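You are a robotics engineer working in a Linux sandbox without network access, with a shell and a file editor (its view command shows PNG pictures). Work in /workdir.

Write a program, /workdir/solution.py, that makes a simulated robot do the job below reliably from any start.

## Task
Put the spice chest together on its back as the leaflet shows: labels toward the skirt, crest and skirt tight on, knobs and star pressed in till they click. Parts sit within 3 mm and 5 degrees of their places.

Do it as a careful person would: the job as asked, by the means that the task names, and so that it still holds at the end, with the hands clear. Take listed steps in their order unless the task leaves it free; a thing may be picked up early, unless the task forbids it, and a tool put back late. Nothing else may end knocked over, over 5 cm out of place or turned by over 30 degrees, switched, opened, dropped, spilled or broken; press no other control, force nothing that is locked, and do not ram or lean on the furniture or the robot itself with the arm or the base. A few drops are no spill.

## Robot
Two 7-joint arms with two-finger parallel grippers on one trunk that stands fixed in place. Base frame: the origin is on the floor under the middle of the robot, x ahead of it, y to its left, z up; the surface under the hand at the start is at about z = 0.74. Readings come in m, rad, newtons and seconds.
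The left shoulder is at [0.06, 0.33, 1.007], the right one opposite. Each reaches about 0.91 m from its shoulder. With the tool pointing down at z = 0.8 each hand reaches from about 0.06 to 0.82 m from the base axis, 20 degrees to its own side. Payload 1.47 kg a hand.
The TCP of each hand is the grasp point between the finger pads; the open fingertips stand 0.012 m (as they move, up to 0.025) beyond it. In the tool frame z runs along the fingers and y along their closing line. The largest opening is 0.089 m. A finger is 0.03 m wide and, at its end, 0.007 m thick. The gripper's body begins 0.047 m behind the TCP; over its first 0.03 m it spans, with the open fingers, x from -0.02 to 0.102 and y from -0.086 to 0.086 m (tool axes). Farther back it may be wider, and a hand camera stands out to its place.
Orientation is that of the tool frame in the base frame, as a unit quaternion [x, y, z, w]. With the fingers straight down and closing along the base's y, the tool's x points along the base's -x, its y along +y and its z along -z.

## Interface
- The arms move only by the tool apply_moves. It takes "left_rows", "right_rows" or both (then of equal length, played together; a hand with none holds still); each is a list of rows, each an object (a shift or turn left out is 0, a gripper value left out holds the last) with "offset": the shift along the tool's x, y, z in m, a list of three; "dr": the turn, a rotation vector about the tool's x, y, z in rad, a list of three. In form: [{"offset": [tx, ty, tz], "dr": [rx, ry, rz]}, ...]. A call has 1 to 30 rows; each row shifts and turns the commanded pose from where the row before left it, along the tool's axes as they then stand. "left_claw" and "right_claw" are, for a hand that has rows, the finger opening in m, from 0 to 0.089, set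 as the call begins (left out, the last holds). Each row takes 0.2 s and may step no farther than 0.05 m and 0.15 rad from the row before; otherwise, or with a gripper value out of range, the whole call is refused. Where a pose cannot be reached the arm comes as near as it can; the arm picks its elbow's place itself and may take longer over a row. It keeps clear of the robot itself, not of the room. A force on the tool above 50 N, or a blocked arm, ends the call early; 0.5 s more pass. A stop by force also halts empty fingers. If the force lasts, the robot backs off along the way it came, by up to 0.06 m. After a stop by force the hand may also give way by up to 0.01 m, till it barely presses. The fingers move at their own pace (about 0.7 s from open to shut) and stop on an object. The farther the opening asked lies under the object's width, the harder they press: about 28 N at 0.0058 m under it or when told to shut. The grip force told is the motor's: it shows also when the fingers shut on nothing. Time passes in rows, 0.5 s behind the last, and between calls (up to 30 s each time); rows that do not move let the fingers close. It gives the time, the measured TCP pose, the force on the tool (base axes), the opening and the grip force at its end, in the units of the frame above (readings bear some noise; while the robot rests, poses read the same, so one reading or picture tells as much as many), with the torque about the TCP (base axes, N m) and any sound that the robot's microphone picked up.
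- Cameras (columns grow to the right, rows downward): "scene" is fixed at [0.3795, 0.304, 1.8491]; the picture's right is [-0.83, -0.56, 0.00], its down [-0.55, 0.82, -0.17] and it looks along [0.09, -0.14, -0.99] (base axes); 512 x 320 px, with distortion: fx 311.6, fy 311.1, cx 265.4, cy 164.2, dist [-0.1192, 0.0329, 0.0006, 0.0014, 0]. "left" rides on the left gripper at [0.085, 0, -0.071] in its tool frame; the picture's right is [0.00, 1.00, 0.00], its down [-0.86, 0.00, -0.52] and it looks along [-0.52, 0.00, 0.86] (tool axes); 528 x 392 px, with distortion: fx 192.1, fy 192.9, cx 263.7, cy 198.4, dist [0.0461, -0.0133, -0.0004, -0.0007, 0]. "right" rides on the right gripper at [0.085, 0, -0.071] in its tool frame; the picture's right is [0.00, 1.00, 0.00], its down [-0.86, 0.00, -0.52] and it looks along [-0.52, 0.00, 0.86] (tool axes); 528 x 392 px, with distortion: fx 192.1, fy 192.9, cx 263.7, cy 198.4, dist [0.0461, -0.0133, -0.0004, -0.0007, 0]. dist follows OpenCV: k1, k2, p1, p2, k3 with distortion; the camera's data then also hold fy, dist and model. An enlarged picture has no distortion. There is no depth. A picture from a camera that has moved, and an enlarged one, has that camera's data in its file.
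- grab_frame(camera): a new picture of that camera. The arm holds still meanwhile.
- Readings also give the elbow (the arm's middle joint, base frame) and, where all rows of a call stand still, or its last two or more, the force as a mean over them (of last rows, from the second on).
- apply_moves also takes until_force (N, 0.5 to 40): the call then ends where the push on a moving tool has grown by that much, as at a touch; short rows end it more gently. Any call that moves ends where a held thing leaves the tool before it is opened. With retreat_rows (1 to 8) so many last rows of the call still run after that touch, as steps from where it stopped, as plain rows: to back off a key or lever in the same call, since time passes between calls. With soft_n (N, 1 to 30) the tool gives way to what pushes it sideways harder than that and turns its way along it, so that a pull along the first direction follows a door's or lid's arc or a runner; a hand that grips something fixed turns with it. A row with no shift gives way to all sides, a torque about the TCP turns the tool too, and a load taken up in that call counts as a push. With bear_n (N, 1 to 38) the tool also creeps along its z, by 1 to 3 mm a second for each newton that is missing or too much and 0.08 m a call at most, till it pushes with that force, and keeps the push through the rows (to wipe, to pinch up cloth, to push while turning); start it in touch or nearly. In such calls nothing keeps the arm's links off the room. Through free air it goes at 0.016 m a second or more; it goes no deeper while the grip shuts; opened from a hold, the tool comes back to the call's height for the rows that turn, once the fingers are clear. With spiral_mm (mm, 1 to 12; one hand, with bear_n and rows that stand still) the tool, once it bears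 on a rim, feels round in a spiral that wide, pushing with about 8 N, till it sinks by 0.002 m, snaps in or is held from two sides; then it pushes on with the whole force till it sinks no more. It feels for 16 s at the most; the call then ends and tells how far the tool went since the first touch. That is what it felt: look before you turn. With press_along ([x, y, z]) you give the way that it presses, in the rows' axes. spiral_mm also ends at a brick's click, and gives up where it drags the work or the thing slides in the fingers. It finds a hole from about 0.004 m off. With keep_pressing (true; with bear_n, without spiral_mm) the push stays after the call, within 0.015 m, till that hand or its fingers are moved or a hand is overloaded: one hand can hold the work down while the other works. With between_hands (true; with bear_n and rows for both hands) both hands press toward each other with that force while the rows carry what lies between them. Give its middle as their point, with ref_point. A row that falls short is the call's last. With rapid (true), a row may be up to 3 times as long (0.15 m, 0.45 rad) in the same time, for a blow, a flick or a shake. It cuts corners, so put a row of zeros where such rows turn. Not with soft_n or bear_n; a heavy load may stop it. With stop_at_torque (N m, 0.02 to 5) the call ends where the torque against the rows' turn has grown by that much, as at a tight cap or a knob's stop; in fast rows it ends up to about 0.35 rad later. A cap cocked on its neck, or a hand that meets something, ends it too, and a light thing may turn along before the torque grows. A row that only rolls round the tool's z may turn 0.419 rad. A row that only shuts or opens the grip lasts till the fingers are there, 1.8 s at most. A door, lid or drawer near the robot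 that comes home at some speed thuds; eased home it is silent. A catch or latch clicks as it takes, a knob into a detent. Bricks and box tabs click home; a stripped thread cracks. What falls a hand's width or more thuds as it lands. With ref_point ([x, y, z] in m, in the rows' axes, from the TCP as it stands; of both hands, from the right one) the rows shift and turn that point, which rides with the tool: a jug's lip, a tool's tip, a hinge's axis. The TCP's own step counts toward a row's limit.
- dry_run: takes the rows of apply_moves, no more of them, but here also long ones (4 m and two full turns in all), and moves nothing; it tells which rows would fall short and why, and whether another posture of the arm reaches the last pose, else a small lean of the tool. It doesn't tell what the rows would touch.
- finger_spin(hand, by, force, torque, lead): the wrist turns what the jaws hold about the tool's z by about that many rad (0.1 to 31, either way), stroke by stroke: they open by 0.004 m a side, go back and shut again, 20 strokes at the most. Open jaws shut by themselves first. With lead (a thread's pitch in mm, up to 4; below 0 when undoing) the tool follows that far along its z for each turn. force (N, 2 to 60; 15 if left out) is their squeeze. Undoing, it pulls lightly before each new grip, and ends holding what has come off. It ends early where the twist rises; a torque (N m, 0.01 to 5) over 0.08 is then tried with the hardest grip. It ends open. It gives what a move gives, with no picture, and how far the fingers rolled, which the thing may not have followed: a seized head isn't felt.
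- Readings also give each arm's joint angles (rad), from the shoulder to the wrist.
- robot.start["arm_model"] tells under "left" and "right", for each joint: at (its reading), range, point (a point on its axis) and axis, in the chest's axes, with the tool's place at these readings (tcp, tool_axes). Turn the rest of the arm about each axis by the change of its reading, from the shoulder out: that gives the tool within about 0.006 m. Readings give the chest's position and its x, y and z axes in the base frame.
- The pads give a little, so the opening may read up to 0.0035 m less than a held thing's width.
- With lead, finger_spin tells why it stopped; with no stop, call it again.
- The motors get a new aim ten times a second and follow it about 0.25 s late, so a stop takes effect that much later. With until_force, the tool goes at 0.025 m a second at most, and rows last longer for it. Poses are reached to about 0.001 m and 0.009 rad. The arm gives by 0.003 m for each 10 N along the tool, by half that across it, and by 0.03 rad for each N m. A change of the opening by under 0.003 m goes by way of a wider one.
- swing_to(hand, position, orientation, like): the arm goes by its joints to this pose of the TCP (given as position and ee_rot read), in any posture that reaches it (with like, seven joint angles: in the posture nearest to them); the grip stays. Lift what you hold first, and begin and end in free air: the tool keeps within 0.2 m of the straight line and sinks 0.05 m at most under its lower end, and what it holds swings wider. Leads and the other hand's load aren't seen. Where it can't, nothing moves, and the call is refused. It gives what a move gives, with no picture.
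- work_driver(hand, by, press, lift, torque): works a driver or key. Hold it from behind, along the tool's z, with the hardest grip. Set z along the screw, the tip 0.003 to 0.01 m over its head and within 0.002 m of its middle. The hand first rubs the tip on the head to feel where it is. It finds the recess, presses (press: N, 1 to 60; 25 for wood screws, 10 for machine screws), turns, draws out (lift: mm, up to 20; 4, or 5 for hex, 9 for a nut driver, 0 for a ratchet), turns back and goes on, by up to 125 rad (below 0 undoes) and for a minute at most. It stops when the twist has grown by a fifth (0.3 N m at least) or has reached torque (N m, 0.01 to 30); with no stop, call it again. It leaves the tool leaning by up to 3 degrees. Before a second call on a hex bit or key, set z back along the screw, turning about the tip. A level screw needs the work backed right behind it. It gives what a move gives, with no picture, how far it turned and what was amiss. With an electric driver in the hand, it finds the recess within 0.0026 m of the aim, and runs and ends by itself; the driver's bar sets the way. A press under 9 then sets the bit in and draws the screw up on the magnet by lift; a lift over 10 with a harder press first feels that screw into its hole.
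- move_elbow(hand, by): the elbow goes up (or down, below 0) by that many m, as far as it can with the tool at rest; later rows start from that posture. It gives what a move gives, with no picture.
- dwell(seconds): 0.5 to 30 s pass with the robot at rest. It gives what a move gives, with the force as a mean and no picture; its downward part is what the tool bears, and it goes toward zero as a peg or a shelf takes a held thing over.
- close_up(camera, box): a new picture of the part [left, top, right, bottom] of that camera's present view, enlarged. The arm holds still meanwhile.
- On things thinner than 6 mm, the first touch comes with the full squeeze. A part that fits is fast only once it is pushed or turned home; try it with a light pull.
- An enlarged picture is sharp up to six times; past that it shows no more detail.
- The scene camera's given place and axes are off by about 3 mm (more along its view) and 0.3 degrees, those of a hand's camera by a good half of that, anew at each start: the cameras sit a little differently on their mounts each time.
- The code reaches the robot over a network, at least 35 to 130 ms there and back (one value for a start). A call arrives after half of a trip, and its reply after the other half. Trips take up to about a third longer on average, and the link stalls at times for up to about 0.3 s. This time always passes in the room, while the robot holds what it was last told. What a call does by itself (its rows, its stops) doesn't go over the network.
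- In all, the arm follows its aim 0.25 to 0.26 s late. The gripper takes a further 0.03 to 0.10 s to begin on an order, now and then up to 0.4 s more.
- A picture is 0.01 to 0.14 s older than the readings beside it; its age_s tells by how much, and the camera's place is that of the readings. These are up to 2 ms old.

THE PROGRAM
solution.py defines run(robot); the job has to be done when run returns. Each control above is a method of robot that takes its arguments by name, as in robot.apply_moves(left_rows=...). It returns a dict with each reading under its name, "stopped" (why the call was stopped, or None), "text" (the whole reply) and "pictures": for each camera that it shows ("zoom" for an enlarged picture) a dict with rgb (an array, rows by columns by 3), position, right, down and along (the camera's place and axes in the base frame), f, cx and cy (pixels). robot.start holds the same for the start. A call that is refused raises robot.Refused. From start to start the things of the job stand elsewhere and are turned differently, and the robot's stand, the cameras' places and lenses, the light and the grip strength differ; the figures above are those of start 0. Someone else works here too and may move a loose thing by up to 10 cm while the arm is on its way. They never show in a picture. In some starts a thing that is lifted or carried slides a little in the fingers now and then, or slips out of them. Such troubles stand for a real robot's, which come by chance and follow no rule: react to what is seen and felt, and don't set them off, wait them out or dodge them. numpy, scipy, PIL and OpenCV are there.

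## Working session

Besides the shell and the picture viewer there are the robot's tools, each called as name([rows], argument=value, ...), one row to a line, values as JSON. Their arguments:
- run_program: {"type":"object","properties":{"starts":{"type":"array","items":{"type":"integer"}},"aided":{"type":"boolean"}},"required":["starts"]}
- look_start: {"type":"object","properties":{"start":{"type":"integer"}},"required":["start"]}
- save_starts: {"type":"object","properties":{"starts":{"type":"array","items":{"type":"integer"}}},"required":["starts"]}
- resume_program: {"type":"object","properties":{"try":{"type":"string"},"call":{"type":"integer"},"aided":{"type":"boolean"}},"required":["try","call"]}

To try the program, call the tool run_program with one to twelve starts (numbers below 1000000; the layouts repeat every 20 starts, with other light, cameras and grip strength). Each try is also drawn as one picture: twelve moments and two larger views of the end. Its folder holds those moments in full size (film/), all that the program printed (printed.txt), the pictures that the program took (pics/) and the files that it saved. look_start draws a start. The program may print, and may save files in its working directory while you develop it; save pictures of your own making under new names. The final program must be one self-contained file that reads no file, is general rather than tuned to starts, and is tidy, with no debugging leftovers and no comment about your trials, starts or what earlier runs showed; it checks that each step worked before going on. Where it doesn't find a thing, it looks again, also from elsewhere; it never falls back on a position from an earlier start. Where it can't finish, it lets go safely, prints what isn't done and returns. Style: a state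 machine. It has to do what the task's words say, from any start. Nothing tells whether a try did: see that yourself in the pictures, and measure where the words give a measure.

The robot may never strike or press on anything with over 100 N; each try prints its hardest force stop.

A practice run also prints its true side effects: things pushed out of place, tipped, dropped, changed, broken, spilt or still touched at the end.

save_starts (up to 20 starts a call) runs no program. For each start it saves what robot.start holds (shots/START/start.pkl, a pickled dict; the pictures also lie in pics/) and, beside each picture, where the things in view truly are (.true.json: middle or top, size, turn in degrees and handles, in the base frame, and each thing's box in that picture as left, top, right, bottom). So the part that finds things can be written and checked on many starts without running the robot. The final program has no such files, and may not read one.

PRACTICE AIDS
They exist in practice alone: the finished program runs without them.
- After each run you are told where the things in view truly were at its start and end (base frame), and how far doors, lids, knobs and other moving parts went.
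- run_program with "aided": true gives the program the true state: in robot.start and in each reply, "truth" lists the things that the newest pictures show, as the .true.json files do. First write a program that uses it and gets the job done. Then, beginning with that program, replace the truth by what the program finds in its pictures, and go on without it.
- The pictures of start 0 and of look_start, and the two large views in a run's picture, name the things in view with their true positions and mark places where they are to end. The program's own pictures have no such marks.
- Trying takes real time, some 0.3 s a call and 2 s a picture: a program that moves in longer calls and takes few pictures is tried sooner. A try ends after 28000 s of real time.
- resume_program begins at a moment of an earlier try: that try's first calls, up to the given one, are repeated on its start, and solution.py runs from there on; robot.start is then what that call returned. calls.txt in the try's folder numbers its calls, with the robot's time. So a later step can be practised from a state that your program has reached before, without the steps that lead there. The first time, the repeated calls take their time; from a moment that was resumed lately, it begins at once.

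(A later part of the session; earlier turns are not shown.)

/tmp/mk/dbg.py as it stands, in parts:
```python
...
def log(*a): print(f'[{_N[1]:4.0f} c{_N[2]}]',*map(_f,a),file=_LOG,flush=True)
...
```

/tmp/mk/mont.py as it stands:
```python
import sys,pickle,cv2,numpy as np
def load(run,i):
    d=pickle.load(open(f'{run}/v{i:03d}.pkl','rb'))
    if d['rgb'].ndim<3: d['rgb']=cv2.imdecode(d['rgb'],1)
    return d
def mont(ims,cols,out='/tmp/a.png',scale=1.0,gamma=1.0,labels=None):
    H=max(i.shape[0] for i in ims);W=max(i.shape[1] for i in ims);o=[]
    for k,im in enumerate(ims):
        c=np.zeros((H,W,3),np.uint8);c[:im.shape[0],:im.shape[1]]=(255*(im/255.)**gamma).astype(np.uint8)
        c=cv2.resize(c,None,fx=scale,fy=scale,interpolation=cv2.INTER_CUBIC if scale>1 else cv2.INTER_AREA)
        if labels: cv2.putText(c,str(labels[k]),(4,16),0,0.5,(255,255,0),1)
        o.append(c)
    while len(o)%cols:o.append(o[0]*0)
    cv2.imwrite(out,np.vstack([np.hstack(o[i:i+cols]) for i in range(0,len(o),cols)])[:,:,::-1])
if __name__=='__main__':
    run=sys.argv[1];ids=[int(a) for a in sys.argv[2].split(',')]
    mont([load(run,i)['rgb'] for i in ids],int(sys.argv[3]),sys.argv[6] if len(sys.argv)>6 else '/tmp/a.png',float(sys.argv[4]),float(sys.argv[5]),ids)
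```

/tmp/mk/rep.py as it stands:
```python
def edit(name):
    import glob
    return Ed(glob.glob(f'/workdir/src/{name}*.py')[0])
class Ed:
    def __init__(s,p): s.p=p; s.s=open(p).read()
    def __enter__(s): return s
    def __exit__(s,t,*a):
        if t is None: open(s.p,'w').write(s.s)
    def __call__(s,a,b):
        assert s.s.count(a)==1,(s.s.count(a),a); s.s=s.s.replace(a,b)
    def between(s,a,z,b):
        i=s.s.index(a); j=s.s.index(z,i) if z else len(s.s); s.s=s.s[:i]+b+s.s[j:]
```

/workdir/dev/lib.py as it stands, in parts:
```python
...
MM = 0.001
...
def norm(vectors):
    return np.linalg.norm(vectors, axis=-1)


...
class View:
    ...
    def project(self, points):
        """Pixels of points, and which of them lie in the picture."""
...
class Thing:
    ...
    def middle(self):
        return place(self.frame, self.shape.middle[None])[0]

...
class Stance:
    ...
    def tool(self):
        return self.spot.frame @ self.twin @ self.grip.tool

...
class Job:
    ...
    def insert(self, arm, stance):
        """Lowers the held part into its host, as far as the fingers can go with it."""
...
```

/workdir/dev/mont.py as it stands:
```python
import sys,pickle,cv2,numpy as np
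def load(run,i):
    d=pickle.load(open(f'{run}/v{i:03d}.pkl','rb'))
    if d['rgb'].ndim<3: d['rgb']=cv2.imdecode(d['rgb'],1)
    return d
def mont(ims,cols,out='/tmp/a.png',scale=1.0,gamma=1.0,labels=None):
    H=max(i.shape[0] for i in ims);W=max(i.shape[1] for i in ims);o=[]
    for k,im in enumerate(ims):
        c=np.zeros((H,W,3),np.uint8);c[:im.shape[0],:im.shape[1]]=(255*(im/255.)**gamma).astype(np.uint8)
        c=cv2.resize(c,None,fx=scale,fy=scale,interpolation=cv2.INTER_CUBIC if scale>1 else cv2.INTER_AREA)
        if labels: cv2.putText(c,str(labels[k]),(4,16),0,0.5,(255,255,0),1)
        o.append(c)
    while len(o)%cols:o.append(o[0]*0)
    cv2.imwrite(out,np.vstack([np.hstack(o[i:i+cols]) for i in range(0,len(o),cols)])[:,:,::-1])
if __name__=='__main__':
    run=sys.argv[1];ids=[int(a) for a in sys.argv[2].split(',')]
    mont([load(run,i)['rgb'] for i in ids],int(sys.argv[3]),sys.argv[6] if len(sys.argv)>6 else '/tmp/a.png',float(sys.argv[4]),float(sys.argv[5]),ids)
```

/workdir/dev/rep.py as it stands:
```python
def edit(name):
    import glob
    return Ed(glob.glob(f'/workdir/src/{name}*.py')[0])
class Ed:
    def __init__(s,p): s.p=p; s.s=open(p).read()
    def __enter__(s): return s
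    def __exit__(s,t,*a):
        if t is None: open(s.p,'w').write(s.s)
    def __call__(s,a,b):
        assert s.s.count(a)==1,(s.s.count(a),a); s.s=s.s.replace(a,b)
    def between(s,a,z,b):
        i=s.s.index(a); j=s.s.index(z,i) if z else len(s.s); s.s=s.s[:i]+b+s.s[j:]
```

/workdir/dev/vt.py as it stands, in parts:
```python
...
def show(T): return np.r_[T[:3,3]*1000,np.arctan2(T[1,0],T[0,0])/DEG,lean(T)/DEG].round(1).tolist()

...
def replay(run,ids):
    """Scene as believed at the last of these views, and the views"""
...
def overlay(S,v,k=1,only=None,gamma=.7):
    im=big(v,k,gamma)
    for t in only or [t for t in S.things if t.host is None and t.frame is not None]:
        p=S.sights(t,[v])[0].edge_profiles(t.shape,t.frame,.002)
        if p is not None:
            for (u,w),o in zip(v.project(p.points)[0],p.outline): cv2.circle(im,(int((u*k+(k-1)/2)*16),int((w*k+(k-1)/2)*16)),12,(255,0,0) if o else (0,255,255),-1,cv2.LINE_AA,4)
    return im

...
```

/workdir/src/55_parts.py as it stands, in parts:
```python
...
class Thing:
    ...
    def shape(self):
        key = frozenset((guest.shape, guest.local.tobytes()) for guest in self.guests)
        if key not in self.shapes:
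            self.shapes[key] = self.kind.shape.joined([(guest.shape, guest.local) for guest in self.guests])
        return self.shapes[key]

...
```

run_program(starts=[167,155,161,104,111,177,169,175])

```text
start 167: the program ran to its end; ended at 358 s after 197 calls; force stops 0; side effects: chest shelf is still touched; picture: runs/027_start167/film.png
truly, at the start (base frame, m): black spice chest case middle [0.687, 0.173, 0.771], turned -174.0 degrees; long slotted divider middle [0.754, 0.385, 0.776], turned -90.0 degrees; short slotted divider middle [0.666, 0.385, 0.776], turned -90.0 degrees; short slotted divider middle [0.71, 0.385, 0.776], turned -90.0 degrees; red spice drawer middle [0.568, 0.04, 0.774], turned 15.0 degrees; yellow spice drawer middle [0.505, -0.36, 0.774], turned 81.0 degrees; green spice drawer middle [0.751, -0.039, 0.774], turned 10.0 degrees; blue spice drawer middle [0.661, -0.057, 0.774], turned -5.0 degrees; cream spice drawer middle [0.765, -0.127, 0.774], turned 124.0 degrees; brown spice drawer middle [0.672, -0.249, 0.774], turned 55.0 degrees; arched crest board middle [0.589, 0.384, 0.748], turned -94.0 degrees; scalloped skirt board middle [0.465, 0.378, 0.748], turned -77.0 degrees; wooden drawer knob middle [0.665, -0.332, 0.754], turned 14.0 degrees; wooden drawer knob middle [0.544, -0.149, 0.754], turned -64.0 degrees; wooden drawer knob middle [0.427, -0.335, 0.754], turned -153.0 degrees; wooden drawer knob middle [0.803, -0.302, 0.754], turned -64.0 degrees
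truly, at the end (base frame, m): black spice chest case middle [0.526, 0.169, 0.771], turned -178.0 degrees; long slotted divider middle [0.524, 0.166, 0.856], turned -178.0 degrees; short slotted divider middle [0.666, 0.385, 0.776], turned -90.0 degrees; short slotted divider middle [0.71, 0.385, 0.776], turned -90.0 degrees; red spice drawer middle [0.471, 0.56, 0.774], turned -45.0 degrees; yellow spice drawer middle [0.505, -0.36, 0.774], turned 81.0 degrees; green spice drawer middle [0.751, -0.039, 0.774], turned 10.0 degrees; blue spice drawer middle [0.661, -0.057, 0.774], turned -5.0 degrees; cream spice drawer middle [0.765, -0.127, 0.774], turned 124.0 degrees; brown spice drawer middle [0.672, -0.249, 0.774], turned 55.0 degrees; arched crest board middle [0.589, 0.384, 0.748], turned -94.0 degrees; scalloped skirt board middle [0.465, 0.378, 0.748], turned -77.0 degrees; wooden drawer knob middle [0.665, -0.332, 0.754], turned 14.0 degrees; wooden drawer knob middle [0.544, -0.149, 0.754], turned -64.0 degrees; wooden drawer knob middle [0.427, -0.335, 0.754], turned -153.0 degrees; wooden drawer knob middle [0.454, -0.001, 0.754], turned 119.0 degrees

start 155: the program ran to its end; ended at 349 s after 158 calls; force stops 0; side effects: chest shelf is still touched; picture: runs/027_start155/film.png
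truly, at the start (base frame, m): black spice chest case middle [0.548, 0.289, 0.771], turned 170.0 degrees; long slotted divider middle [0.754, 0.585, 0.776], turned -90.0 degrees; short slotted divider middle [0.666, 0.585, 0.776], turned -90.0 degrees; short slotted divider middle [0.71, 0.585, 0.776], turned -90.0 degrees; red spice drawer middle [0.656, 0.096, 0.774], turned -22.0 degrees; yellow spice drawer middle [0.728, 0.319, 0.774], turned 76.0 degrees; green spice drawer middle [0.852, 0.004, 0.774], turned -33.0 degrees; blue spice drawer middle [0.758, 0.22, 0.774], turned -99.0 degrees; cream spice drawer middle [0.723, -0.001, 0.774], turned -159.0 degrees; brown spice drawer middle [0.625, -0.023, 0.774], turned 179.0 degrees; arched crest board middle [0.46, 0.572, 0.748], turned -91.0 degrees; scalloped skirt board middle [0.63, 0.435, 0.748], turned 172.0 degrees; wooden drawer knob middle [0.445, 0.162, 0.754], turned -25.0 degrees; wooden drawer knob middle [0.412, 0.081, 0.754], turned -162.0 degrees; wooden drawer knob middle [0.612, -0.078, 0.754], turned 28.0 degrees; wooden drawer knob middle [0.56, 0.148, 0.754], turned -32.0 degrees
truly, at the end (base frame, m): black spice chest case middle [0.551, 0.289, 0.771], turned 171.0 degrees; long slotted divider middle [0.551, 0.29, 0.858], turned 171.0 degrees; short slotted divider middle [0.666, 0.585, 0.776], turned -90.0 degrees; short slotted divider middle [0.71, 0.585, 0.776], turned -90.0 degrees; red spice drawer middle [0.656, 0.096, 0.774], turned -22.0 degrees; yellow spice drawer middle [0.728, 0.319, 0.774], turned 76.0 degrees; green spice drawer middle [0.852, 0.004, 0.774], turned -33.0 degrees; blue spice drawer middle [0.758, 0.22, 0.774], turned -99.0 degrees; cream spice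 drawer middle [0.723, -0.001, 0.774], turned -159.0 degrees; brown spice drawer middle [0.625, -0.023, 0.774], turned 179.0 degrees; arched crest board middle [0.46, 0.572, 0.748], turned -91.0 degrees; scalloped skirt board middle [0.63, 0.435, 0.748], turned 172.0 degrees; wooden drawer knob middle [0.445, 0.162, 0.754], turned -25.0 degrees; wooden drawer knob middle [0.412, 0.081, 0.754], turned -162.0 degrees; wooden drawer knob middle [0.612, -0.078, 0.754], turned 28.0 degrees; wooden drawer knob middle [0.56, 0.148, 0.754], turned -32.0 degrees

start 161: the program ran to its end; ended at 376 s after 171 calls; force stops 0; side effects: chest shelf is still touched; picture: runs/027_start161/film.png
truly, at the start (base frame, m): black spice chest case middle [0.615, 0.235, 0.771], turned -90.0 degrees; long slotted divider middle [0.754, 0.535, 0.776], turned -90.0 degrees; short slotted divider middle [0.666, 0.535, 0.776], turned -90.0 degrees; short slotted divider middle [0.71, 0.535, 0.776], turned -90.0 degrees; red spice drawer middle [0.746, 0.2, 0.774], turned 133.0 degrees; yellow spice drawer middle [0.568, -0.144, 0.774], turned -63.0 degrees; green spice drawer middle [0.68, -0.01, 0.774], turned 93.0 degrees; blue spice drawer middle [0.474, 0.1, 0.774], turned 96.0 degrees; cream spice drawer middle [0.771, -0.039, 0.774], turned 85.0 degrees; brown spice drawer middle [0.592, -0.016, 0.774], turned -144.0 degrees; arched crest board middle [0.552, 0.502, 0.748], turned 97.0 degrees; scalloped skirt board middle [0.448, 0.511, 0.748], turned 83.0 degrees; wooden drawer knob middle [0.745, -0.106, 0.754], turned -44.0 degrees; wooden drawer knob middle [0.474, 0.209, 0.754], turned 155.0 degrees; wooden drawer knob middle [0.799, 0.094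, 0.754], turned 77.0 degrees; wooden drawer knob middle [0.753, -0.157, 0.754], turned -69.0 degrees
truly, at the end (base frame, m): black spice chest case middle [0.689, 0.324, 0.771], turned -163.0 degrees; long slotted divider middle [0.688, 0.325, 0.857], turned -164.0 degrees; short slotted divider middle [0.666, 0.535, 0.776], turned -90.0 degrees; short slotted divider middle [0.71, 0.535, 0.776], turned -90.0 degrees; red spice drawer middle [0.746, 0.2, 0.774], turned 133.0 degrees; yellow spice drawer middle [0.568, -0.144, 0.774], turned -63.0 degrees; green spice drawer middle [0.68, -0.01, 0.774], turned 93.0 degrees; blue spice drawer middle [0.474, 0.1, 0.774], turned 96.0 degrees; brown spice drawer middle [0.592, -0.016, 0.774], turned -144.0 degrees; arched crest board middle [0.552, 0.502, 0.748], turned 97.0 degrees; scalloped skirt board middle [0.448, 0.511, 0.748], turned 83.0 degrees; wooden drawer knob middle [0.474, 0.209, 0.754], turned 155.0 degrees; wooden drawer knob middle [0.799, 0.094, 0.754], turned 77.0 degrees; wooden drawer knob middle [0.477, -0.194, 0.754], turned -161.0 degrees; wooden drawer knob middle [0.425, -0.001, 0.754], turned 56.0 degrees; pegged cream star middle [0.476, 0.296, 0.75], turned 65.0 degrees

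start 104: the program ran to its end; ended at 387 s after 189 calls; force stops 0; side effects: chest shelf is still touched; picture: runs/027_start104/film.png
truly, at the start (base frame, m): black spice chest case middle [0.606, 0.148, 0.771], turned -88.0 degrees; long slotted divider middle [0.754, 0.385, 0.776], turned -90.0 degrees; short slotted divider middle [0.666, 0.385, 0.776], turned -90.0 degrees; short slotted divider middle [0.71, 0.385, 0.776], turned -90.0 degrees; red spice drawer middle [0.691, -0.227, 0.774], turned 12.0 degrees; yellow spice drawer middle [0.593, -0.303, 0.774], turned 127.0 degrees; green spice drawer middle [0.462, 0.15, 0.774], turned -165.0 degrees; blue spice drawer middle [0.753, 0.036, 0.774], turned -99.0 degrees; cream spice drawer middle [0.807, -0.202, 0.774], turned -107.0 degrees; brown spice drawer middle [0.752, -0.101, 0.774], turned -14.0 degrees; arched crest board middle [0.577, 0.394, 0.748], turned -96.0 degrees; scalloped skirt board middle [0.485, 0.376, 0.748], turned -85.0 degrees; wooden drawer knob middle [0.574, -0.098, 0.754], turned -158.0 degrees; wooden drawer knob middle [0.428, -0.298, 0.754], turned -98.0 degrees; wooden drawer knob middle [0.502, -0.043, 0.754], turned 159.0 degrees; wooden drawer knob middle [0.592, -0.018, 0.754], turned 35.0 degrees
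truly, at the end (base frame, m): black spice chest case middle [0.57, 0.158, 0.771], turned -1.0 degrees; long slotted divider middle [0.57, 0.157, 0.859], turned -2.0 degrees; short slotted divider middle [0.666, 0.385, 0.776], turned -90.0 degrees; short slotted divider middle [0.71, 0.385, 0.776], turned -90.0 degrees; red spice drawer middle [0.691, -0.227, 0.774], turned 12.0 degrees; yellow spice drawer middle [0.593, -0.303, 0.774], turned 127.0 degrees; green spice drawer middle [0.47, 0.55, 0.774], turned 180.0 degrees; blue spice drawer middle [0.753, 0.036, 0.774], turned -99.0 degrees; cream spice drawer middle [0.807, -0.202, 0.774], turned -107.0 degrees; brown spice drawer middle [0.752, -0.101, 0.774], turned -14.0 degrees; arched crest board middle [0.577, 0.394, 0.748], turned -96.0 degrees; scalloped skirt board middle [0.485, 0.376, 0.748], turned -85.0 degrees; wooden drawer knob middle [0.574, -0.098, 0.754], turned -158.0 degrees; wooden drawer knob middle [0.428, -0.298, 0.754], turned -98.0 degrees; wooden drawer knob middle [0.502, -0.043, 0.754], turned 159.0 degrees; wooden drawer knob middle [0.592, -0.018, 0.754], turned 35.0 degrees

start 111: the program ran to its end; ended at 403 s after 182 calls; force stops 0; side effects: chest shelf is still touched; picture: runs/027_start111/film.png
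truly, at the start (base frame, m): black spice chest case middle [0.572, 0.349, 0.771], turned -179.0 degrees; long slotted divider middle [0.754, 0.585, 0.776], turned -90.0 degrees; short slotted divider middle [0.666, 0.585, 0.776], turned -90.0 degrees; short slotted divider middle [0.71, 0.585, 0.776], turned -90.0 degrees; red spice drawer middle [0.727, 0.039, 0.774], turned -177.0 degrees; yellow spice drawer middle [0.609, -0.055, 0.774], turned 167.0 degrees; green spice drawer middle [0.45, 0.146, 0.774], turned -175.0 degrees; blue spice drawer middle [0.547, -0.164, 0.774], turned 96.0 degrees; cream spice drawer middle [0.725, -0.1, 0.774], turned -111.0 degrees; brown spice drawer middle [0.614, 0.2, 0.774], turned -158.0 degrees; arched crest board middle [0.581, 0.558, 0.748], turned -91.0 degrees; scalloped skirt board middle [0.496, 0.589, 0.748], turned 96.0 degrees; wooden drawer knob middle [0.521, 0.129, 0.754], turned -142.0 degrees; wooden drawer knob middle [0.476, 0.254, 0.754], turned -169.0 degrees; wooden drawer knob middle [0.626, 0.076, 0.754], turned 150.0 degrees; wooden drawer knob middle [0.491, -0.176, 0.75], turned -154.0 degrees
truly, at the end (base frame, m): black spice chest case middle [0.662, 0.361, 0.771], turned -165.0 degrees; long slotted divider middle [0.661, 0.361, 0.857], turned -165.0 degrees; short slotted divider middle [0.666, 0.585, 0.776], turned -90.0 degrees; short slotted divider middle [0.71, 0.585, 0.776], turned -90.0 degrees; red spice drawer middle [0.727, 0.039, 0.774], turned -177.0 degrees; yellow spice drawer middle [0.609, -0.055, 0.774], turned 167.0 degrees; green spice drawer middle [0.45, 0.146, 0.774], turned -175.0 degrees; blue spice drawer middle [0.547, -0.164, 0.774], turned 96.0 degrees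; cream spice drawer middle [0.725, -0.1, 0.774], turned -111.0 degrees; brown spice drawer middle [0.614, 0.2, 0.774], turned -158.0 degrees; arched crest board middle [0.581, 0.558, 0.748], turned -91.0 degrees; scalloped skirt board middle [0.496, 0.589, 0.748], turned 96.0 degrees; wooden drawer knob middle [0.521, 0.129, 0.754], turned -142.0 degrees; wooden drawer knob middle [0.476, 0.254, 0.754], turned -169.0 degrees; wooden drawer knob middle [0.626, 0.076, 0.754], turned 150.0 degrees; wooden drawer knob middle [0.491, -0.176, 0.75], turned -154.0 degrees

start 177: the program ran to its end; ended at 343 s after 173 calls; force stops 0; side effects: chest shelf is still touched; picture: runs/027_start177/film.png
truly, at the start (base frame, m): black spice chest case middle [0.418, 0.255, 0.771], turned 3.0 degrees; long slotted divider middle [0.604, 0.485, 0.776], turned -90.0 degrees; short slotted divider middle [0.516, 0.485, 0.776], turned -90.0 degrees; short slotted divider middle [0.56, 0.485, 0.776], turned -90.0 degrees; red spice drawer middle [0.656, -0.091, 0.774], turned 19.0 degrees; yellow spice drawer middle [0.45, -0.183, 0.774], turned 17.0 degrees; green spice drawer middle [0.572, 0.114, 0.774], turned -11.0 degrees; blue spice drawer middle [0.406, 0.102, 0.774], turned 164.0 degrees; cream spice drawer middle [0.564, -0.024, 0.774], turned 8.0 degrees; brown spice drawer middle [0.425, -0.07, 0.774], turned 173.0 degrees; arched crest board middle [0.436, 0.458, 0.748], turned -83.0 degrees; scalloped skirt board middle [0.302, 0.489, 0.748], turned -94.0 degrees; wooden drawer knob middle [0.733, -0.144, 0.754], turned 73.0 degrees; wooden drawer knob middle [0.532, -0.079, 0.754], turned 8.0 degrees; wooden drawer knob middle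 [0.305, -0.261, 0.754], turned -5.0 degrees; wooden drawer knob middle [0.476, 0.009, 0.754], turned -91.0 degrees
truly, at the end (base frame, m): black spice chest case middle [0.457, 0.221, 0.771], turned -33.0 degrees; long slotted divider middle [0.454, 0.222, 0.857], turned -33.0 degrees; short slotted divider middle [0.516, 0.485, 0.776], turned -90.0 degrees; short slotted divider middle [0.56, 0.485, 0.776], turned -90.0 degrees; red spice drawer middle [0.656, -0.091, 0.774], turned 19.0 degrees; yellow spice drawer middle [0.45, -0.183, 0.774], turned 17.0 degrees; green spice drawer middle [0.572, 0.114, 0.774], turned -11.0 degrees; blue spice drawer middle [0.406, 0.102, 0.774], turned 164.0 degrees; cream spice drawer middle [0.564, -0.024, 0.774], turned 8.0 degrees; brown spice drawer middle [0.425, -0.07, 0.774], turned 173.0 degrees; arched crest board middle [0.436, 0.458, 0.748], turned -83.0 degrees; scalloped skirt board middle [0.302, 0.489, 0.748], turned -94.0 degrees; wooden drawer knob middle [0.532, -0.079, 0.754], turned 8.0 degrees; wooden drawer knob middle [0.305, -0.261, 0.754], turned -5.0 degrees; wooden drawer knob middle [0.476, 0.009, 0.754], turned -91.0 degrees; wooden drawer knob middle [0.573, -0.183, 0.754], turned -80.0 degrees

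start 169: the program ran to its end; ended at 326 s after 168 calls; force stops 0; side effects: chest shelf is still touched; picture: runs/027_start169/film.png
truly, at the start (base frame, m): black spice chest case middle [0.617, 0.203, 0.771], turned -110.0 degrees; long slotted divider middle [0.754, 0.485, 0.776], turned -90.0 degrees; short slotted divider middle [0.666, 0.485, 0.776], turned -90.0 degrees; short slotted divider middle [0.71, 0.485, 0.776], turned -90.0 degrees; red spice drawer middle [0.678, -0.039, 0.774], turned -101.0 degrees; yellow spice drawer middle [0.575, -0.117, 0.774], turned -140.0 degrees; green spice drawer middle [0.819, -0.159, 0.774], turned -171.0 degrees; blue spice drawer middle [0.594, 0.011, 0.774], turned -93.0 degrees; cream spice drawer middle [0.677, -0.141, 0.774], turned -51.0 degrees; brown spice drawer middle [0.785, 0.057, 0.774], turned 84.0 degrees; arched crest board middle [0.551, 0.464, 0.748], turned -67.0 degrees; scalloped skirt board middle [0.426, 0.491, 0.748], turned -86.0 degrees; wooden drawer knob middle [0.509, 0.029, 0.754], turned 131.0 degrees; wooden drawer knob middle [0.825, -0.019, 0.754], turned -148.0 degrees; wooden drawer knob middle [0.478, 0.125, 0.754], turned 81.0 degrees; wooden drawer knob middle [0.737, -0.012, 0.754], turned -101.0 degrees
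truly, at the end (base frame, m): black spice chest case middle [0.618, 0.263, 0.771], turned 179.0 degrees; long slotted divider middle [0.616, 0.263, 0.857], turned 178.0 degrees; short slotted divider middle [0.666, 0.485, 0.776], turned -90.0 degrees; short slotted divider middle [0.71, 0.485, 0.776], turned -90.0 degrees; red spice drawer middle [0.678, -0.039, 0.774], turned -101.0 degrees; yellow spice drawer middle [0.575, -0.117, 0.774], turned -140.0 degrees; green spice drawer middle [0.819, -0.159, 0.774], turned -171.0 degrees; blue spice drawer middle [0.594, 0.011, 0.774], turned -93.0 degrees; cream spice drawer middle [0.677, -0.141, 0.774], turned -51.0 degrees; brown spice drawer middle [0.785, 0.057, 0.774], turned 84.0 degrees; arched crest board middle [0.551, 0.464, 0.748], turned -67.0 degrees; scalloped skirt board middle [0.426, 0.491, 0.748], turned -86.0 degrees; wooden drawer knob middle [0.509, 0.029, 0.754], turned 131.0 degrees; wooden drawer knob middle [0.825, -0.019, 0.754], turned -148.0 degrees; wooden drawer knob middle [0.478, 0.125, 0.754], turned 81.0 degrees; wooden drawer knob middle [0.737, -0.012, 0.754], turned -101.0 degrees

start 175: the program ran to its end; ended at 359 s after 161 calls; force stops 0; side effects: chest shelf is still touched; picture: runs/027_start175/film.png
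truly, at the start (base frame, m): black spice chest case middle [0.548, 0.289, 0.771], turned 170.0 degrees; long slotted divider middle [0.754, 0.585, 0.776], turned -90.0 degrees; short slotted divider middle [0.666, 0.585, 0.776], turned -90.0 degrees; short slotted divider middle [0.71, 0.585, 0.776], turned -90.0 degrees; red spice drawer middle [0.656, 0.096, 0.774], turned -22.0 degrees; yellow spice drawer middle [0.728, 0.319, 0.774], turned 76.0 degrees; green spice drawer middle [0.852, 0.004, 0.774], turned -33.0 degrees; blue spice drawer middle [0.757, 0.22, 0.774], turned -99.0 degrees; cream spice drawer middle [0.723, -0.001, 0.774], turned -159.0 degrees; brown spice drawer middle [0.625, -0.023, 0.774], turned 179.0 degrees; arched crest board middle [0.46, 0.572, 0.748], turned -91.0 degrees; scalloped skirt board middle [0.629, 0.436, 0.748], turned 172.0 degrees; wooden drawer knob middle [0.445, 0.162, 0.754], turned -25.0 degrees; wooden drawer knob middle [0.412, 0.082, 0.754], turned -162.0 degrees; wooden drawer knob middle [0.612, -0.078, 0.754], turned 28.0 degrees; wooden drawer knob middle [0.56, 0.148, 0.754], turned -32.0 degrees
truly, at the end (base frame, m): black spice chest case middle [0.571, 0.283, 0.771], turned 168.0 degrees; long slotted divider middle [0.57, 0.283, 0.858], turned 168.0 degrees; short slotted divider middle [0.666, 0.585, 0.776], turned -90.0 degrees; short slotted divider middle [0.71, 0.585, 0.776], turned -90.0 degrees; red spice drawer middle [0.656, 0.096, 0.774], turned -22.0 degrees; yellow spice drawer middle [0.728, 0.319, 0.774], turned 76.0 degrees; green spice drawer middle [0.852, 0.004, 0.774], turned -33.0 degrees; blue spice drawer middle [0.757, 0.22, 0.774], turned -99.0 degrees; cream spice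 drawer middle [0.723, -0.001, 0.774], turned -159.0 degrees; brown spice drawer middle [0.625, -0.023, 0.774], turned 179.0 degrees; arched crest board middle [0.46, 0.572, 0.748], turned -91.0 degrees; scalloped skirt board middle [0.629, 0.436, 0.748], turned 172.0 degrees; wooden drawer knob middle [0.445, 0.162, 0.754], turned -25.0 degrees; wooden drawer knob middle [0.412, 0.082, 0.754], turned -162.0 degrees; wooden drawer knob middle [0.612, -0.078, 0.754], turned 28.0 degrees; wooden drawer knob middle [0.56, 0.148, 0.754], turned -32.0 degrees
```

```bash
cd /workdir; cat > dev/trials.sh <<'EOF'
for d in runs/$1_*; do awk '/TRIAL/{f=1} f{print} /RESULT/{f=0}' $d/log.txt | grep -E "TRIAL|apply|RESULT" | sed -E 's/^\[[^]]*\] +//; s/\. apply . //; s/stopped in row.*much?/S/; s/ w [0-9.]+//; s/F \([-0-9.]+ [-0-9.]+ /F/; s/\) T \([-0-9.]+ / T/; s/ [-0-9.]+\) off \([-0-9.]+ [-0-9.]+ / z/; s/\)$//' | tr -s ' ' | tr '\n' '|' | sed "s/TRIAL /\n${d##*start} /g"; done; echo
EOF
bash dev/trials.sh 027 > /tmp/t.txt; grep -c "RESULT ok" /tmp/t.txt; grep -c "RESULT fail" /tmp/t.txt; echo rocks histogram ok; grep "RESULT ok" /tmp/t.txt | sed -E 's/\|3 .*//' | awk -F'\\|30 ' '{print NF-1}' | sort | uniq -c; grep "RESULT fail" /tmp/t.txt | cut -c1-230; echo; grep "RESULT ok" /tmp/t.txt | awk '{print $NF}' | tr '\n' ' '; grep -h SETBACK runs/027_*/log.txt | cut -c1-120
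```

```text
61
11
rocks histogram ok
     37 1
     11 2
     11 3
      2 4
104 (-1.5 0.3 0.5|7 F0.4 T-0.1 z58.4|30 F2.4 T2.6 z52.8|30 F0.5 T0.9 z52.4|3 S F0.6 T0.7 z52.2|RESULT fail it is caught on the rim|
111 (2.1 -0.4 0.1|7 F-0.6 T-0.1 z57.8|30 F3.4 T1.9 z51.6|30 F-0.4 T2.0 z50.7|30 F2.2 T2.4 z49.1|30 F2.2 T2.7 z48.4|2 S F0.5 T1.0 z47.4|10 S F-0.3 T0.7 z45.3|30 F2.9 T2.8 z43.3|9 S F0.0 T-0.3 z38.9|30 F0.2 T0.7 z36.9|8 S F0.4 T0.5 
155 (-2.2 1.1 0.2|7 F-0.3 T-0.1 z56.7|30 F5.8 T-3.1 z53.4|30 F4.8 T-3.5 z52.1|30 F5.0 T-2.9 z50.1|30 F2.6 T-3.1 z48.5|2 S F0.3 T-3.3 z48.4|RESULT fail it is caught on the rim|
155 (-1.6 1.1 0.8|7 F0.4 T0.1 z57.4|30 F2.9 T1.2 z51.7|30 F0.7 T1.4 z49.8|30 F2.6 T2.3 z49.2|30 F1.5 T1.3 z49.0|2 S F2.0 T1.2 z48.4|RESULT fail it is caught on the rim|
161 (-3.1 0.8 0.9|7 F0.7 T0.0 z58.3|30 F7.5 T0.6 z54.7|30 F4.0 T2.2 z52.4|30 F4.0 T3.3 z50.7|30 F4.0 T3.0 z50.0|3 S F1.6 T1.0 z49.7|RESULT fail it is caught on the rim|
161 (-1.4 1.0 0.1|7 F0.2 T-0.2 z55.2|30 F4.0 T3.0 z51.6|30 F6.6 T3.9 z50.1|30 F4.0 T3.0 z48.7|30 F4.1 T3.7 z47.6|2 S F0.3 T1.2 z47.5|RESULT fail it is caught on the rim|
161 (-1.0 -0.6 0.7|7 F0.2 T-0.5 z56.7|30 F4.4 T2.9 z51.9|30 F4.2 T3.5 z50.6|30 F5.2 T3.5 z49.3|30 F3.7 T3.0 z48.4|2 S F2.7 T2.4 z48.2|RESULT fail it is caught on the rim|
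167 (-3.3 0.0 0.2|7 F-0.2 T0.1 z58.4|30 F2.8 T2.9 z51.6|30 F-0.3 T0.1 z50.7|3 S F-1.0 T0.9 z50.5|RESULT fail it is caught on the rim|
167 (-3.4 -0.2 -0.8|7 F-0.5 T0.7 z56.8|30 F3.9 T2.3 z51.3|30 F1.2 T0.8 z50.7|3 S F0.5 T1.0 z49.3|RESULT fail it is caught on the rim|
169 (-2.4 1.1 -0.3|7 F-0.7 T-0.1 z57.7|30 F3.6 T2.4 z51.7|30 F2.6 T2.1 z50.6|30 F2.4 T1.6 z49.7|30 F1.4 T2.4 z48.5|2 S F0.4 T0.3 z48.3|RESULT fail it is caught on the rim|
177 (1.9 -0.8 0.6|7 F-0.1 T-0.1 z56.9|30 F2.4 T2.2 z52.0|30 F0.0 T0.1 z51.1|3 S F-0.2 T0.5 z50.4|RESULT fail it is caught on the rim|

1.27| 0.91| 0.44| -0.09| 1.20| 0.40| -0.79| 0.05| -0.62| 1.23| -0.06| 1.22| 0.65| 0.39| -0.40| 0.79| 1.11| 0.99| 0.58| 0.92| 0.30| 1.72| 1.47| 0.85| 1.01| 0.49| 0.74| 0.17| 0.02| 0.62| 0.63| 0.55| 1.36| 1.19| 0.93| 1.08| 0.68| -0.01| 1.19| 0.23| 0.08| 0.82| 1.39| 0.27| 0.21| 0.18| 0.28| 1.95| 0.29| 0.57| 0.61| 1.19| 1.14| 0.83| 0.10| 0.94| 0.08| 1.75| 2.13| 0.81| 1.06| 
```

```bash
cd /workdir; cat > /tmp/e.py <<'EOF'
import sys
sys.path.insert(0,'/workdir/dev')
from rep import edit
with edit('80') as r:
    r("height > stance.spot.depth - 8.5 * MM","height > stance.spot.depth - 10 * MM")
EOF
python /tmp/e.py; for d in runs/026_*; do echo ${d##*start} $(grep -E "hand star|fit star" $d/log.txt | sed -E 's/.*(hand|fit) star v *[0-9]+ (ok|BAD).* ([-0-9.]+)\).*/\1 \2 \3/' | tr '\n' '|') $(grep -c "heard: snap" $d/log.txt) $(grep -c "heard: pop" $d/log.txt); done; sed -n 347,392p runs/026_start171/log.txt | grep -v "fit \(crest\|skirt\)" | cut -c1-165; echo;  sed -n 376,398p runs/026_start176/log.txt | grep -v "fit \(crest\|skirt\)" | cut -c1-165
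```

```text
161 hand ok 0.1|fit ok -1.3| 7 0
162 hand ok 1.4|fit ok 0.1|fit ok 0.3| 7 0
164 hand ok -2.2|fit ok 2.4|fit ok 2.6| 7 0
165 hand ok -0.5|fit ok 0.6|fit ok 0.6|hand ok 0.0|fit ok -1.9|fit ok -1.4| 7 0
167 hand ok -0.4|fit ok 0.9| 0 0
168 0 0
169 hand ok -0.6|fit ok 1.1|fit ok 0.8| 7 0
171 hand ok -0.4|fit ok 1.2|fit ok 0.6| 7 0
173 hand ok -4.3|hand ok 0.0|fit ok 3.2|fit ok 3.7|hand ok 0.3|fit ok -0.8|fit ok -0.3| 7 0
175 hand ok -0.2|hand ok 0.1|fit ok -0.9|fit ok -0.5| 7 0
176 hand ok -0.1|fit ok -0.6|fit ok -0.7|hand ok -0.1|fit ok -0.1| 7 0
177 hand ok -1.0|fit ok 0.8| 7 0
[ 583 c368]     . apply r 1   F (0.7 -0.9 -0.3) T (0.0 0.0 0.0) w 19.00 off (0.3 -0.6 0.3)
[ 584 c369] CARRY knob
[ 588 c370]     loaded swing (-1.0 -0.4 1.0 -0.1 -1.3 0.5 0.8) (0.0 0.0)
[ 591 c372]     hand knob v 102 ok 0.60 0.79 (2.0 0.0 -21.7 -0.0 0.0 0.0) lean 0.12
[ 591 c373]     trk peg board v 103 ok 0.96 0.87 (-0.7 0.8 -0.4 0.0 0.0 -0.1)
[ 591 c373] CARRY knob
[ 594 c376]     hand knob v 104 ok 0.61 0.79 (0.4 0.0 -0.0 -0.0 0.6 0.0) lean 0.56
[ 594 c377]     trk peg board v 105 ok 0.96 0.88 (-0.1 -0.1 -0.2 0.0 -0.0 0.0)
[ 594 c377] PLACE knob r tool (469.5 76.2 807.8 -0.1 45.6) lift 0.00 open 34.10 cost 1.38 peg board 
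[ 596 c378]     . apply r 7   F (0.1 0.8 -0.5) T (-0.1 0.0 -0.1) w 19.00 off (-0.2 0.2 9.6)
[ 598 c379]     . apply r 7   F (-0.1 0.4 -0.1) T (0.1 0.0 0.1) w 19.00 off (-1.4 0.7 -0.5)
[ 598 c380]     fit peg board v 106 ok 0.97 0.90 (0.1 -0.4 -0.1 0.0 -0.0 -0.0)
[ 600 c383]     trk peg board v 107 ok 0.83 0.87 (0.1 -0.0 -0.0 0.0 -0.0 -0.0)
[ 600 c383]     fit knob v 107 BAD 0.05 -0.95 (0.2 -0.1 0.4 0.0 0.1 -0.0)
[ 609 c388]     fit knob v 109 BAD 0.07 -0.98 (-0.7 -0.2 5.0 0.1 -0.6 0.1)
[ 609 c388] SETBACK knob : it is not in its place
[ 609 c388] SEARCH knob
[ 618 c393]     found knob (567.9 117.1 744.6 -166.9 72.0)
[ 618 c393]     fit knob v 111 UNSEEN
[ 618 c393]     fit knob v 111 UNSEEN
[ 618 c393] APPROACH knob
[ 626 c397]     trk knob v 112 ok 0.79 0.94 (-0.7 -0.1 0.4 0.0 1.4 0.5)
[ 626 c397] GRIP knob l tool (561.1 146.2 771.3 -75.4 27.0) lift 0.00 open 34.10 cost 0.96 table 
[ 629 c398]     . apply l 9   F (0.1 -0.6 -0.6) T (0.1 0.1 0.0) w 34.60 off (-0.4 -0.1 0.4)
[ 630 c399]     . apply l 1   F (-0.6 -0.2 -0.6) T (0.1 0.3 0.0) w 19.40 off (-0.6 -0.4 0.3)
[ 631 c400] CARRY knob
[ 639 c404]     hand knob v 113 ok 0.83 0.64 (0.7 0.1 -1.0 0.1 -0.8 0.0) lean 0.98
[ 639 c405]     trk case v 114 ok 0.62 0.78 (-0.1 0.8 0.5 0.0 0.0 0.2)
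[ 639 c405] PLACE knob l tool (618.3 365.0 843.9 -76.0 45.7) lift 1.47 open 26.10 cost 0.62 cream drawer GOAL
[ 642 c406]     . apply l 6   F (1.0 0.8 -0.1) T (0.0 0.2 -0.2) w 19.40 off (0.3 -0.1 7.9)
[ 643 c407]     . apply l 6  ['heard: snap'] F (0.2 0.3 0.4) T (-0.4 0.3 0.0) w 19.40 off (0.5 0.0 0.7)
[ 645 c410]     trk case v 115 ok 0.64 0.76 (-0.1 -0.4 -0.1 0.0 -0.0 -0.1)
[ 645 c410] SETBACK knob : there is no way to move it
[ 645 c410] SEARCH knob
[ 659 c415]     found knob (490.5 -185.5 764.4 -178.4 137.0)
[ 659 c415]     fit knob v 117 UNSEEN
[ 659 c415] APPROACH knob
[ 669 c419]     trk knob v 118 ok 0.79 0.91 (-1.4 1.4 1.5 -0.0 0.4 -0.4)
[ 669 c419] GRIP knob l tool (491.0 -160.2 767.8 92.2 2.0) lift 0.00 open 34.10 cost 3.37 table 
[ 674 c420]     . apply l 11   F (0.1 -1.1 -0.1) T (0.1 -0.1 0.3) w 34.50 off (-0.5 -0.1 0.5)
[ 675 c421]     . apply l 1   F (-0.3 0.3 0.4) T (-0.3 0.0 -0.2) w 19.50 off (-0.6 -0.0 0.4)
[ 676 c422] CARRY knob

[ 713 c439] CARRY knob
[ 716 c442]     hand knob v 124 ok 0.63 0.88 (0.0 -0.1 0.1 0.0 -0.2 -0.0) lean 0.44
[ 716 c443]     trk case v 125 ok 0.75 0.65 (-0.0 0.1 -0.2 -0.0 -0.0 -0.0)
[ 716 c443] PLACE knob r tool (685.0 148.0 862.4 75.2 44.4) lift 0.00 open 26.10 cost 0.36 brown drawer GOAL
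[ 719 c444]     . apply r 7   F (0.2 -0.4 -0.6) T (-0.1 -0.1 -0.1) w 19.60 off (0.6 -0.3 10.4)
[ 721 c445]     . apply r 7   F (0.6 0.2 -0.1) T (-0.1 0.2 -0.3) w 19.60 off (0.7 -0.4 0.7)
[ 721 c446]     fit case v 126 ok 0.75 0.84 (0.0 -0.2 -0.1 -0.0 -0.0 0.0)
[ 723 c449]     trk case v 127 ok 0.69 0.62 (0.1 -0.0 0.0 -0.0 -0.0 -0.0)
[ 723 c449]     fit knob v 127 BAD 0.37 -0.24 (1.0 -0.4 1.9 0.2 0.4 0.0)
[ 734 c454]     fit knob v 129 BAD 0.24 -0.34 (0.3 -0.3 0.7 0.0 0.2 -0.0)
[ 734 c454] SETBACK knob : it is not in its place
[ 734 c454] SEARCH knob
[ 739 c458]     found knob (691.2 158.9 819.2 162.6 72.0)
[ 739 c458]     fit knob v 131 BAD 0.26 -0.97 (-0.3 0.7 2.3 0.6 0.6 0.1)
[ 739 c458]     fit knob v 131 BAD 0.27 -0.90 (-1.2 0.3 4.9 0.5 -0.3 0.1)
[ 739 c458]     fit knob v 131 BAD 0.23 -0.37 (0.6 0.3 3.3 -0.0 -0.0 -0.2)
[ 739 c458] APPROACH knob
```

```bash
cd /workdir; grep -H "hand knob" runs/02[3456]_*/log.txt | awk '{for(i=1;i<=NF;i++) if($i ~ /^\(/){x=substr($i,2);y=$(i+1);z=$(i+2);a=$(i+3);b=$(i+4); if(x*x+y*y+z*z>16||a*a+b*b>49) print}}' | sed 's/runs.//; s/.log.txt//; s/  */ /g' | cut -c1-130; grep -h "hand knob" runs/02[3456]_*/log.txt | wc -l;  grep -h "hand knob.*BAD" runs/02[3456]_*/log.txt | wc -l
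cat > /tmp/p.py <<'EOF'
import sys; sys.path.insert(0,'/workdir/dev')
from vt import *
ims=[]
for run,i in (('026_start171',102),('026_start171',104),('026_start176',122),('026_start176',124)):
    S,V=replay(run,[i]); v=V[0]; t=[t for t in S.things if t.held][0]
    im=overlay(S,v,4,[t],.6); u,w=(v.project(t.middle[None])[0][0]*4).astype(int)
    ims.append(im[w-200:w+200,u-190:u+190])
cv2.imwrite('/tmp/a.png',np.hstack(ims)[...,::-1])
EOF
cd dev; python /tmp/p.py
```

```text
023_start60:[ 629 c405] hand knob v 110 ok 0.72 0.34 (9.2 -0.2 -3.8 0.0 -0.2 0.0) lean 71.81
023_start60:[ 653 c420] hand knob v 113 ok 0.73 0.70 (-0.5 -0.3 -6.3 0.1 -0.4 -0.0) lean 0.45
023_start68:[ 870 c499] hand knob v 129 ok 0.63 0.56 (5.5 -0.2 -2.7 -0.1 -0.7 -0.0) lean 71.40
025_start106:[ 606 c395] hand knob v 111 ok 0.75 0.84 (-0.8 -0.1 -6.2 0.0 -0.7 -0.0) lean 0.72
025_start158:[ 577 c365] hand knob v 98 BAD 0.46 -0.37 (-9.1 -0.1 -0.8 0.0 1.0 0.0) lean 0.92
026_start171:[ 591 c372] hand knob v 102 ok 0.60 0.79 (2.0 0.0 -21.7 -0.0 0.0 0.0) lean 0.12
026_start176:[ 713 c438] hand knob v 122 ok 0.64 0.87 (-0.8 -0.3 -20.9 0.1 -0.4 -0.0) lean 0.26
306
1
```

View /tmp/a.png

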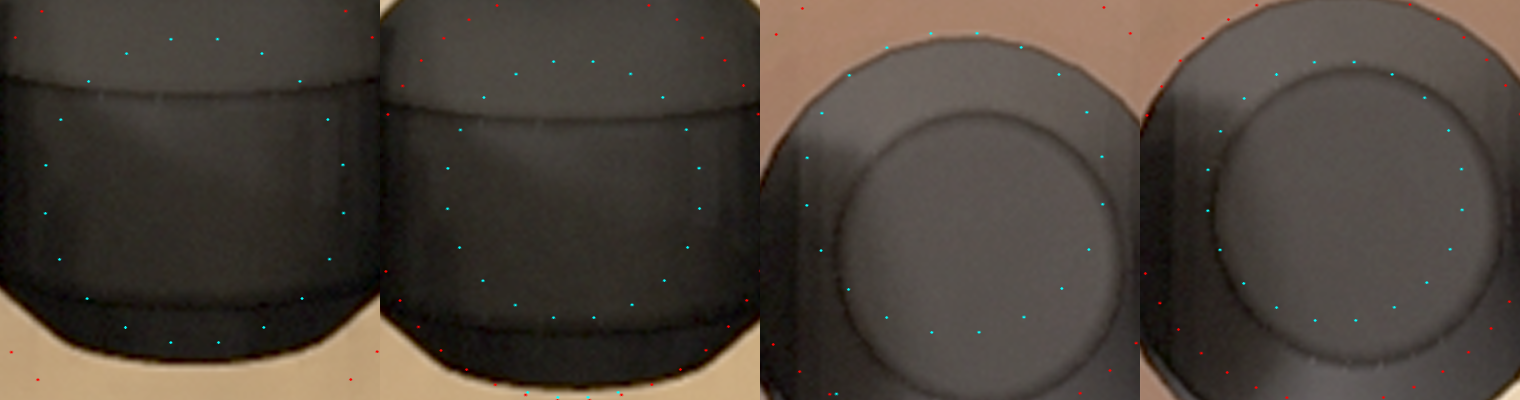

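```bash
cd /workdir/dev; cat > /tmp/p.py <<'EOF'
import sys; sys.path.insert(0,'/workdir/dev')
from vt import *
ims=[]
for run,i in (('026_start171',101),('026_start171',102),('026_start176',121),('026_start176',122)):
    S,V=replay(run,[i]); v=V[0]; t=min(S.knobs,key=lambda t:9 if t.frame is None else norm(t.middle-v.tool[:3,3]))
    im=overlay(S,v,1,[t],.6); ims.append(cv2.resize(im,(380,int(380*im.shape[0]/im.shape[1])),interpolation=cv2.INTER_AREA)); print(im.shape,show(t.frame))
h=max(len(i) for i in ims)
cv2.imwrite('/tmp/a.png',np.hstack([np.pad(i,((0,h-len(i)),(0,0),(0,0))) for i in ims])[...,::-1])
EOF
python /tmp/p.py; sed -n 343,347p ../runs/026_start171/log.txt | cut -c1-160; sed -n 367,375p ../runs/026_start176/log.txt | cut -c1-160; sed -n 48,57p ../src/55_parts.py; grep -n "class Fit" -A28 ../src/40_vision.py; grep -n "def identify" -A32 ../src/60_scene.py
```

```text
(393, 528, 3) [865.5, -22.0, 739.9, 36.7, 0.0]
(393, 528, 3) [489.1, 76.4, 786.4, 0.0, 0.1]
(393, 528, 3) [723.1, -194.8, 744.2, 157.4, 72.0]
(393, 528, 3) [689.9, 162.3, 843.1, 75.1, 0.2]
[ 567 c362] APPROACH knob
[ 577 c366]     trk knob v 101 ok 0.93 0.95 (-1.1 0.8 0.0 -0.0 -0.0 -0.0)
[ 577 c366] GRIP knob r tool (848.0 -23.8 776.2 6.7 45.0) lift 0.00 open 34.10 cost 2.42 table 
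[ 582 c367]     . apply r 11   F (0.4 0.4 0.3) T (-0.1 0.1 0.1) w 33.60 off (0.3 -0.7 0.2)
[ 583 c368]     . apply r 1   F (0.7 -0.9 -0.3) T (0.0 0.0 0.0) w 19.00 off (0.3 -0.6 0.3)
[ 687 c428]     fit knob v 120 BAD 0.26 -0.98 (0.4 -0.5 3.5 0.2 -0.2 -0.0)
[ 687 c428] APPROACH knob
[ 698 c431]     trk knob v 121 ok 0.93 0.93 (0.2 -0.2 0.7 0.0 -0.8 -0.3)
[ 698 c431] GRIP knob r tool (726.6 -165.8 770.9 96.6 27.0) lift 0.00 open 57.66 cost 2.13 table 
[ 703 c432]     . apply r 10   F (0.3 -0.8 -0.8) T (-0.4 0.0 -0.3) w 57.10 off (-0.0 -1.2 0.1)
[ 704 c433]     . apply r 1   F (0.1 -0.6 -0.2) T (0.0 0.2 -0.2) w 19.60 off (-0.0 -1.3 -0.1)
[ 705 c434] CARRY knob
[ 713 c438]     hand knob v 122 ok 0.64 0.87 (-0.8 -0.3 -20.9 0.1 -0.4 -0.0) lean 0.26
[ 713 c439]     trk case v 123 ok 0.74 0.72 (0.2 -0.1 -0.2 -0.0 -0.0 -0.1)
                give=(Z, 20, 30), steady=range(6))


def knob_kind():
    tilts = np.arange(-165, 181, 15)
    grips = pinches((0, 0, 20), 19.1, 0, 0, 8.5)
    for side, depth in [*itertools.product((0, -9, 9), (6.5, 4)), (0, 2)]:
        grips += pinches((0, 0, 20), 19.1, 0, tilts, depth, side, 0.01 * abs(side) + 0.04 * (8.5 - depth))
    return Kind(knob_shape(), 12, ((72, 0), (90, 0), (137, 0), (180, 0)), grips, (Z, 0, 30), (1, 2, 3))

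250:class Fit:
251-    """A pose, with how well the pictures bear it out."""
252-    frame: np.ndarray
253-    outline: float = 0.0        # the share of its edges that were found
254-    colour: float = 0.0         # the agreement of its colours
255-    pinned: float = 0.0         # the share of its edges found, counting those that fix the pose
256-
257-    @property
258-    def merit(self):
259-        return self.outline + 0.4 * self.colour
260-
261-    @property
262-    def good(self):
263-        return self.outline > 0.5 and self.colour > -0.15 and self.merit > 0.73
264-
265-    @property
266-    def sure(self):
267-        """Good enough for a thing that wasn't expected there."""
268-        return self.outline > 0.55 and self.colour > 0.2 and self.merit > 0.78
269-
270-
271-CONVINCING = 0.97
272-
273-
274-def about(centre, axes, change):
275-    """The motion that shifts and turns by the change, in these axes and about this centre."""
276-    pivot = pose(centre, axes)
277-    return pivot @ twist(change) @ inverse(pivot)
278-
272:    def identify(self, thing, views):
273-        """Like confirm, but also tries the other ways in which the thing may lie about there."""
274-        best = self.track(thing, views)
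275-        if best is None:
276-            return False
277-        if best.merit < CONVINCING or (thing.kind.tumbles and not thing.guests):
278-            heart = place(thing.frame, thing.shape.heart[None])[0]
279-            floor = max(thing.corners[:, 2].min(), TABLE)
280-            other = self.fit_at(thing, self.sights(thing, views), np.r_[heart[:2], floor], enough=np.inf)
281-            if other.sure and other.merit > best.merit + 0.02:
282-                best = other
283-        if best.good:
284-            thing.put(best.frame)
285-            if thing in self.drawers and not thing.guests and lean(thing.frame) < 0.2 and self.is_turned(thing, views):
286-                thing.turn_round()
287-        return best.good
288-
289-    def is_turned(self, drawer, views):
290-        """Whether a drawer's knob hole, which is dark and lies off the middle, shows on the wrong side of it."""
291-        patch = shift(0, 4.3 * MM, DRAWER_HEIGHT) @ round_the_clock(6) @ shift(x=1.8 * MM)
292-        points = place(drawer.frame @ round_the_clock(2), patch[:, :3, 3])
293-        contrast = 0
294-        for sight in self.sights(drawer.root, views):
295-            if sight.lookup(points)[2].all():
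296-                light = sample(sight.view.tones()[..., 0], sight.view.project(points)[0]).mean(-1)
297-                contrast += light[0] - light[1]
298-        return contrast > 0.35
299-
300-    def review(self, views, region=EVERYWHERE):
301-        """Checks all things in a region against new views, and looks for those that aren't where they were.
302-
303-        A part that has fallen comes first, since it may hide others.
304-        """
```

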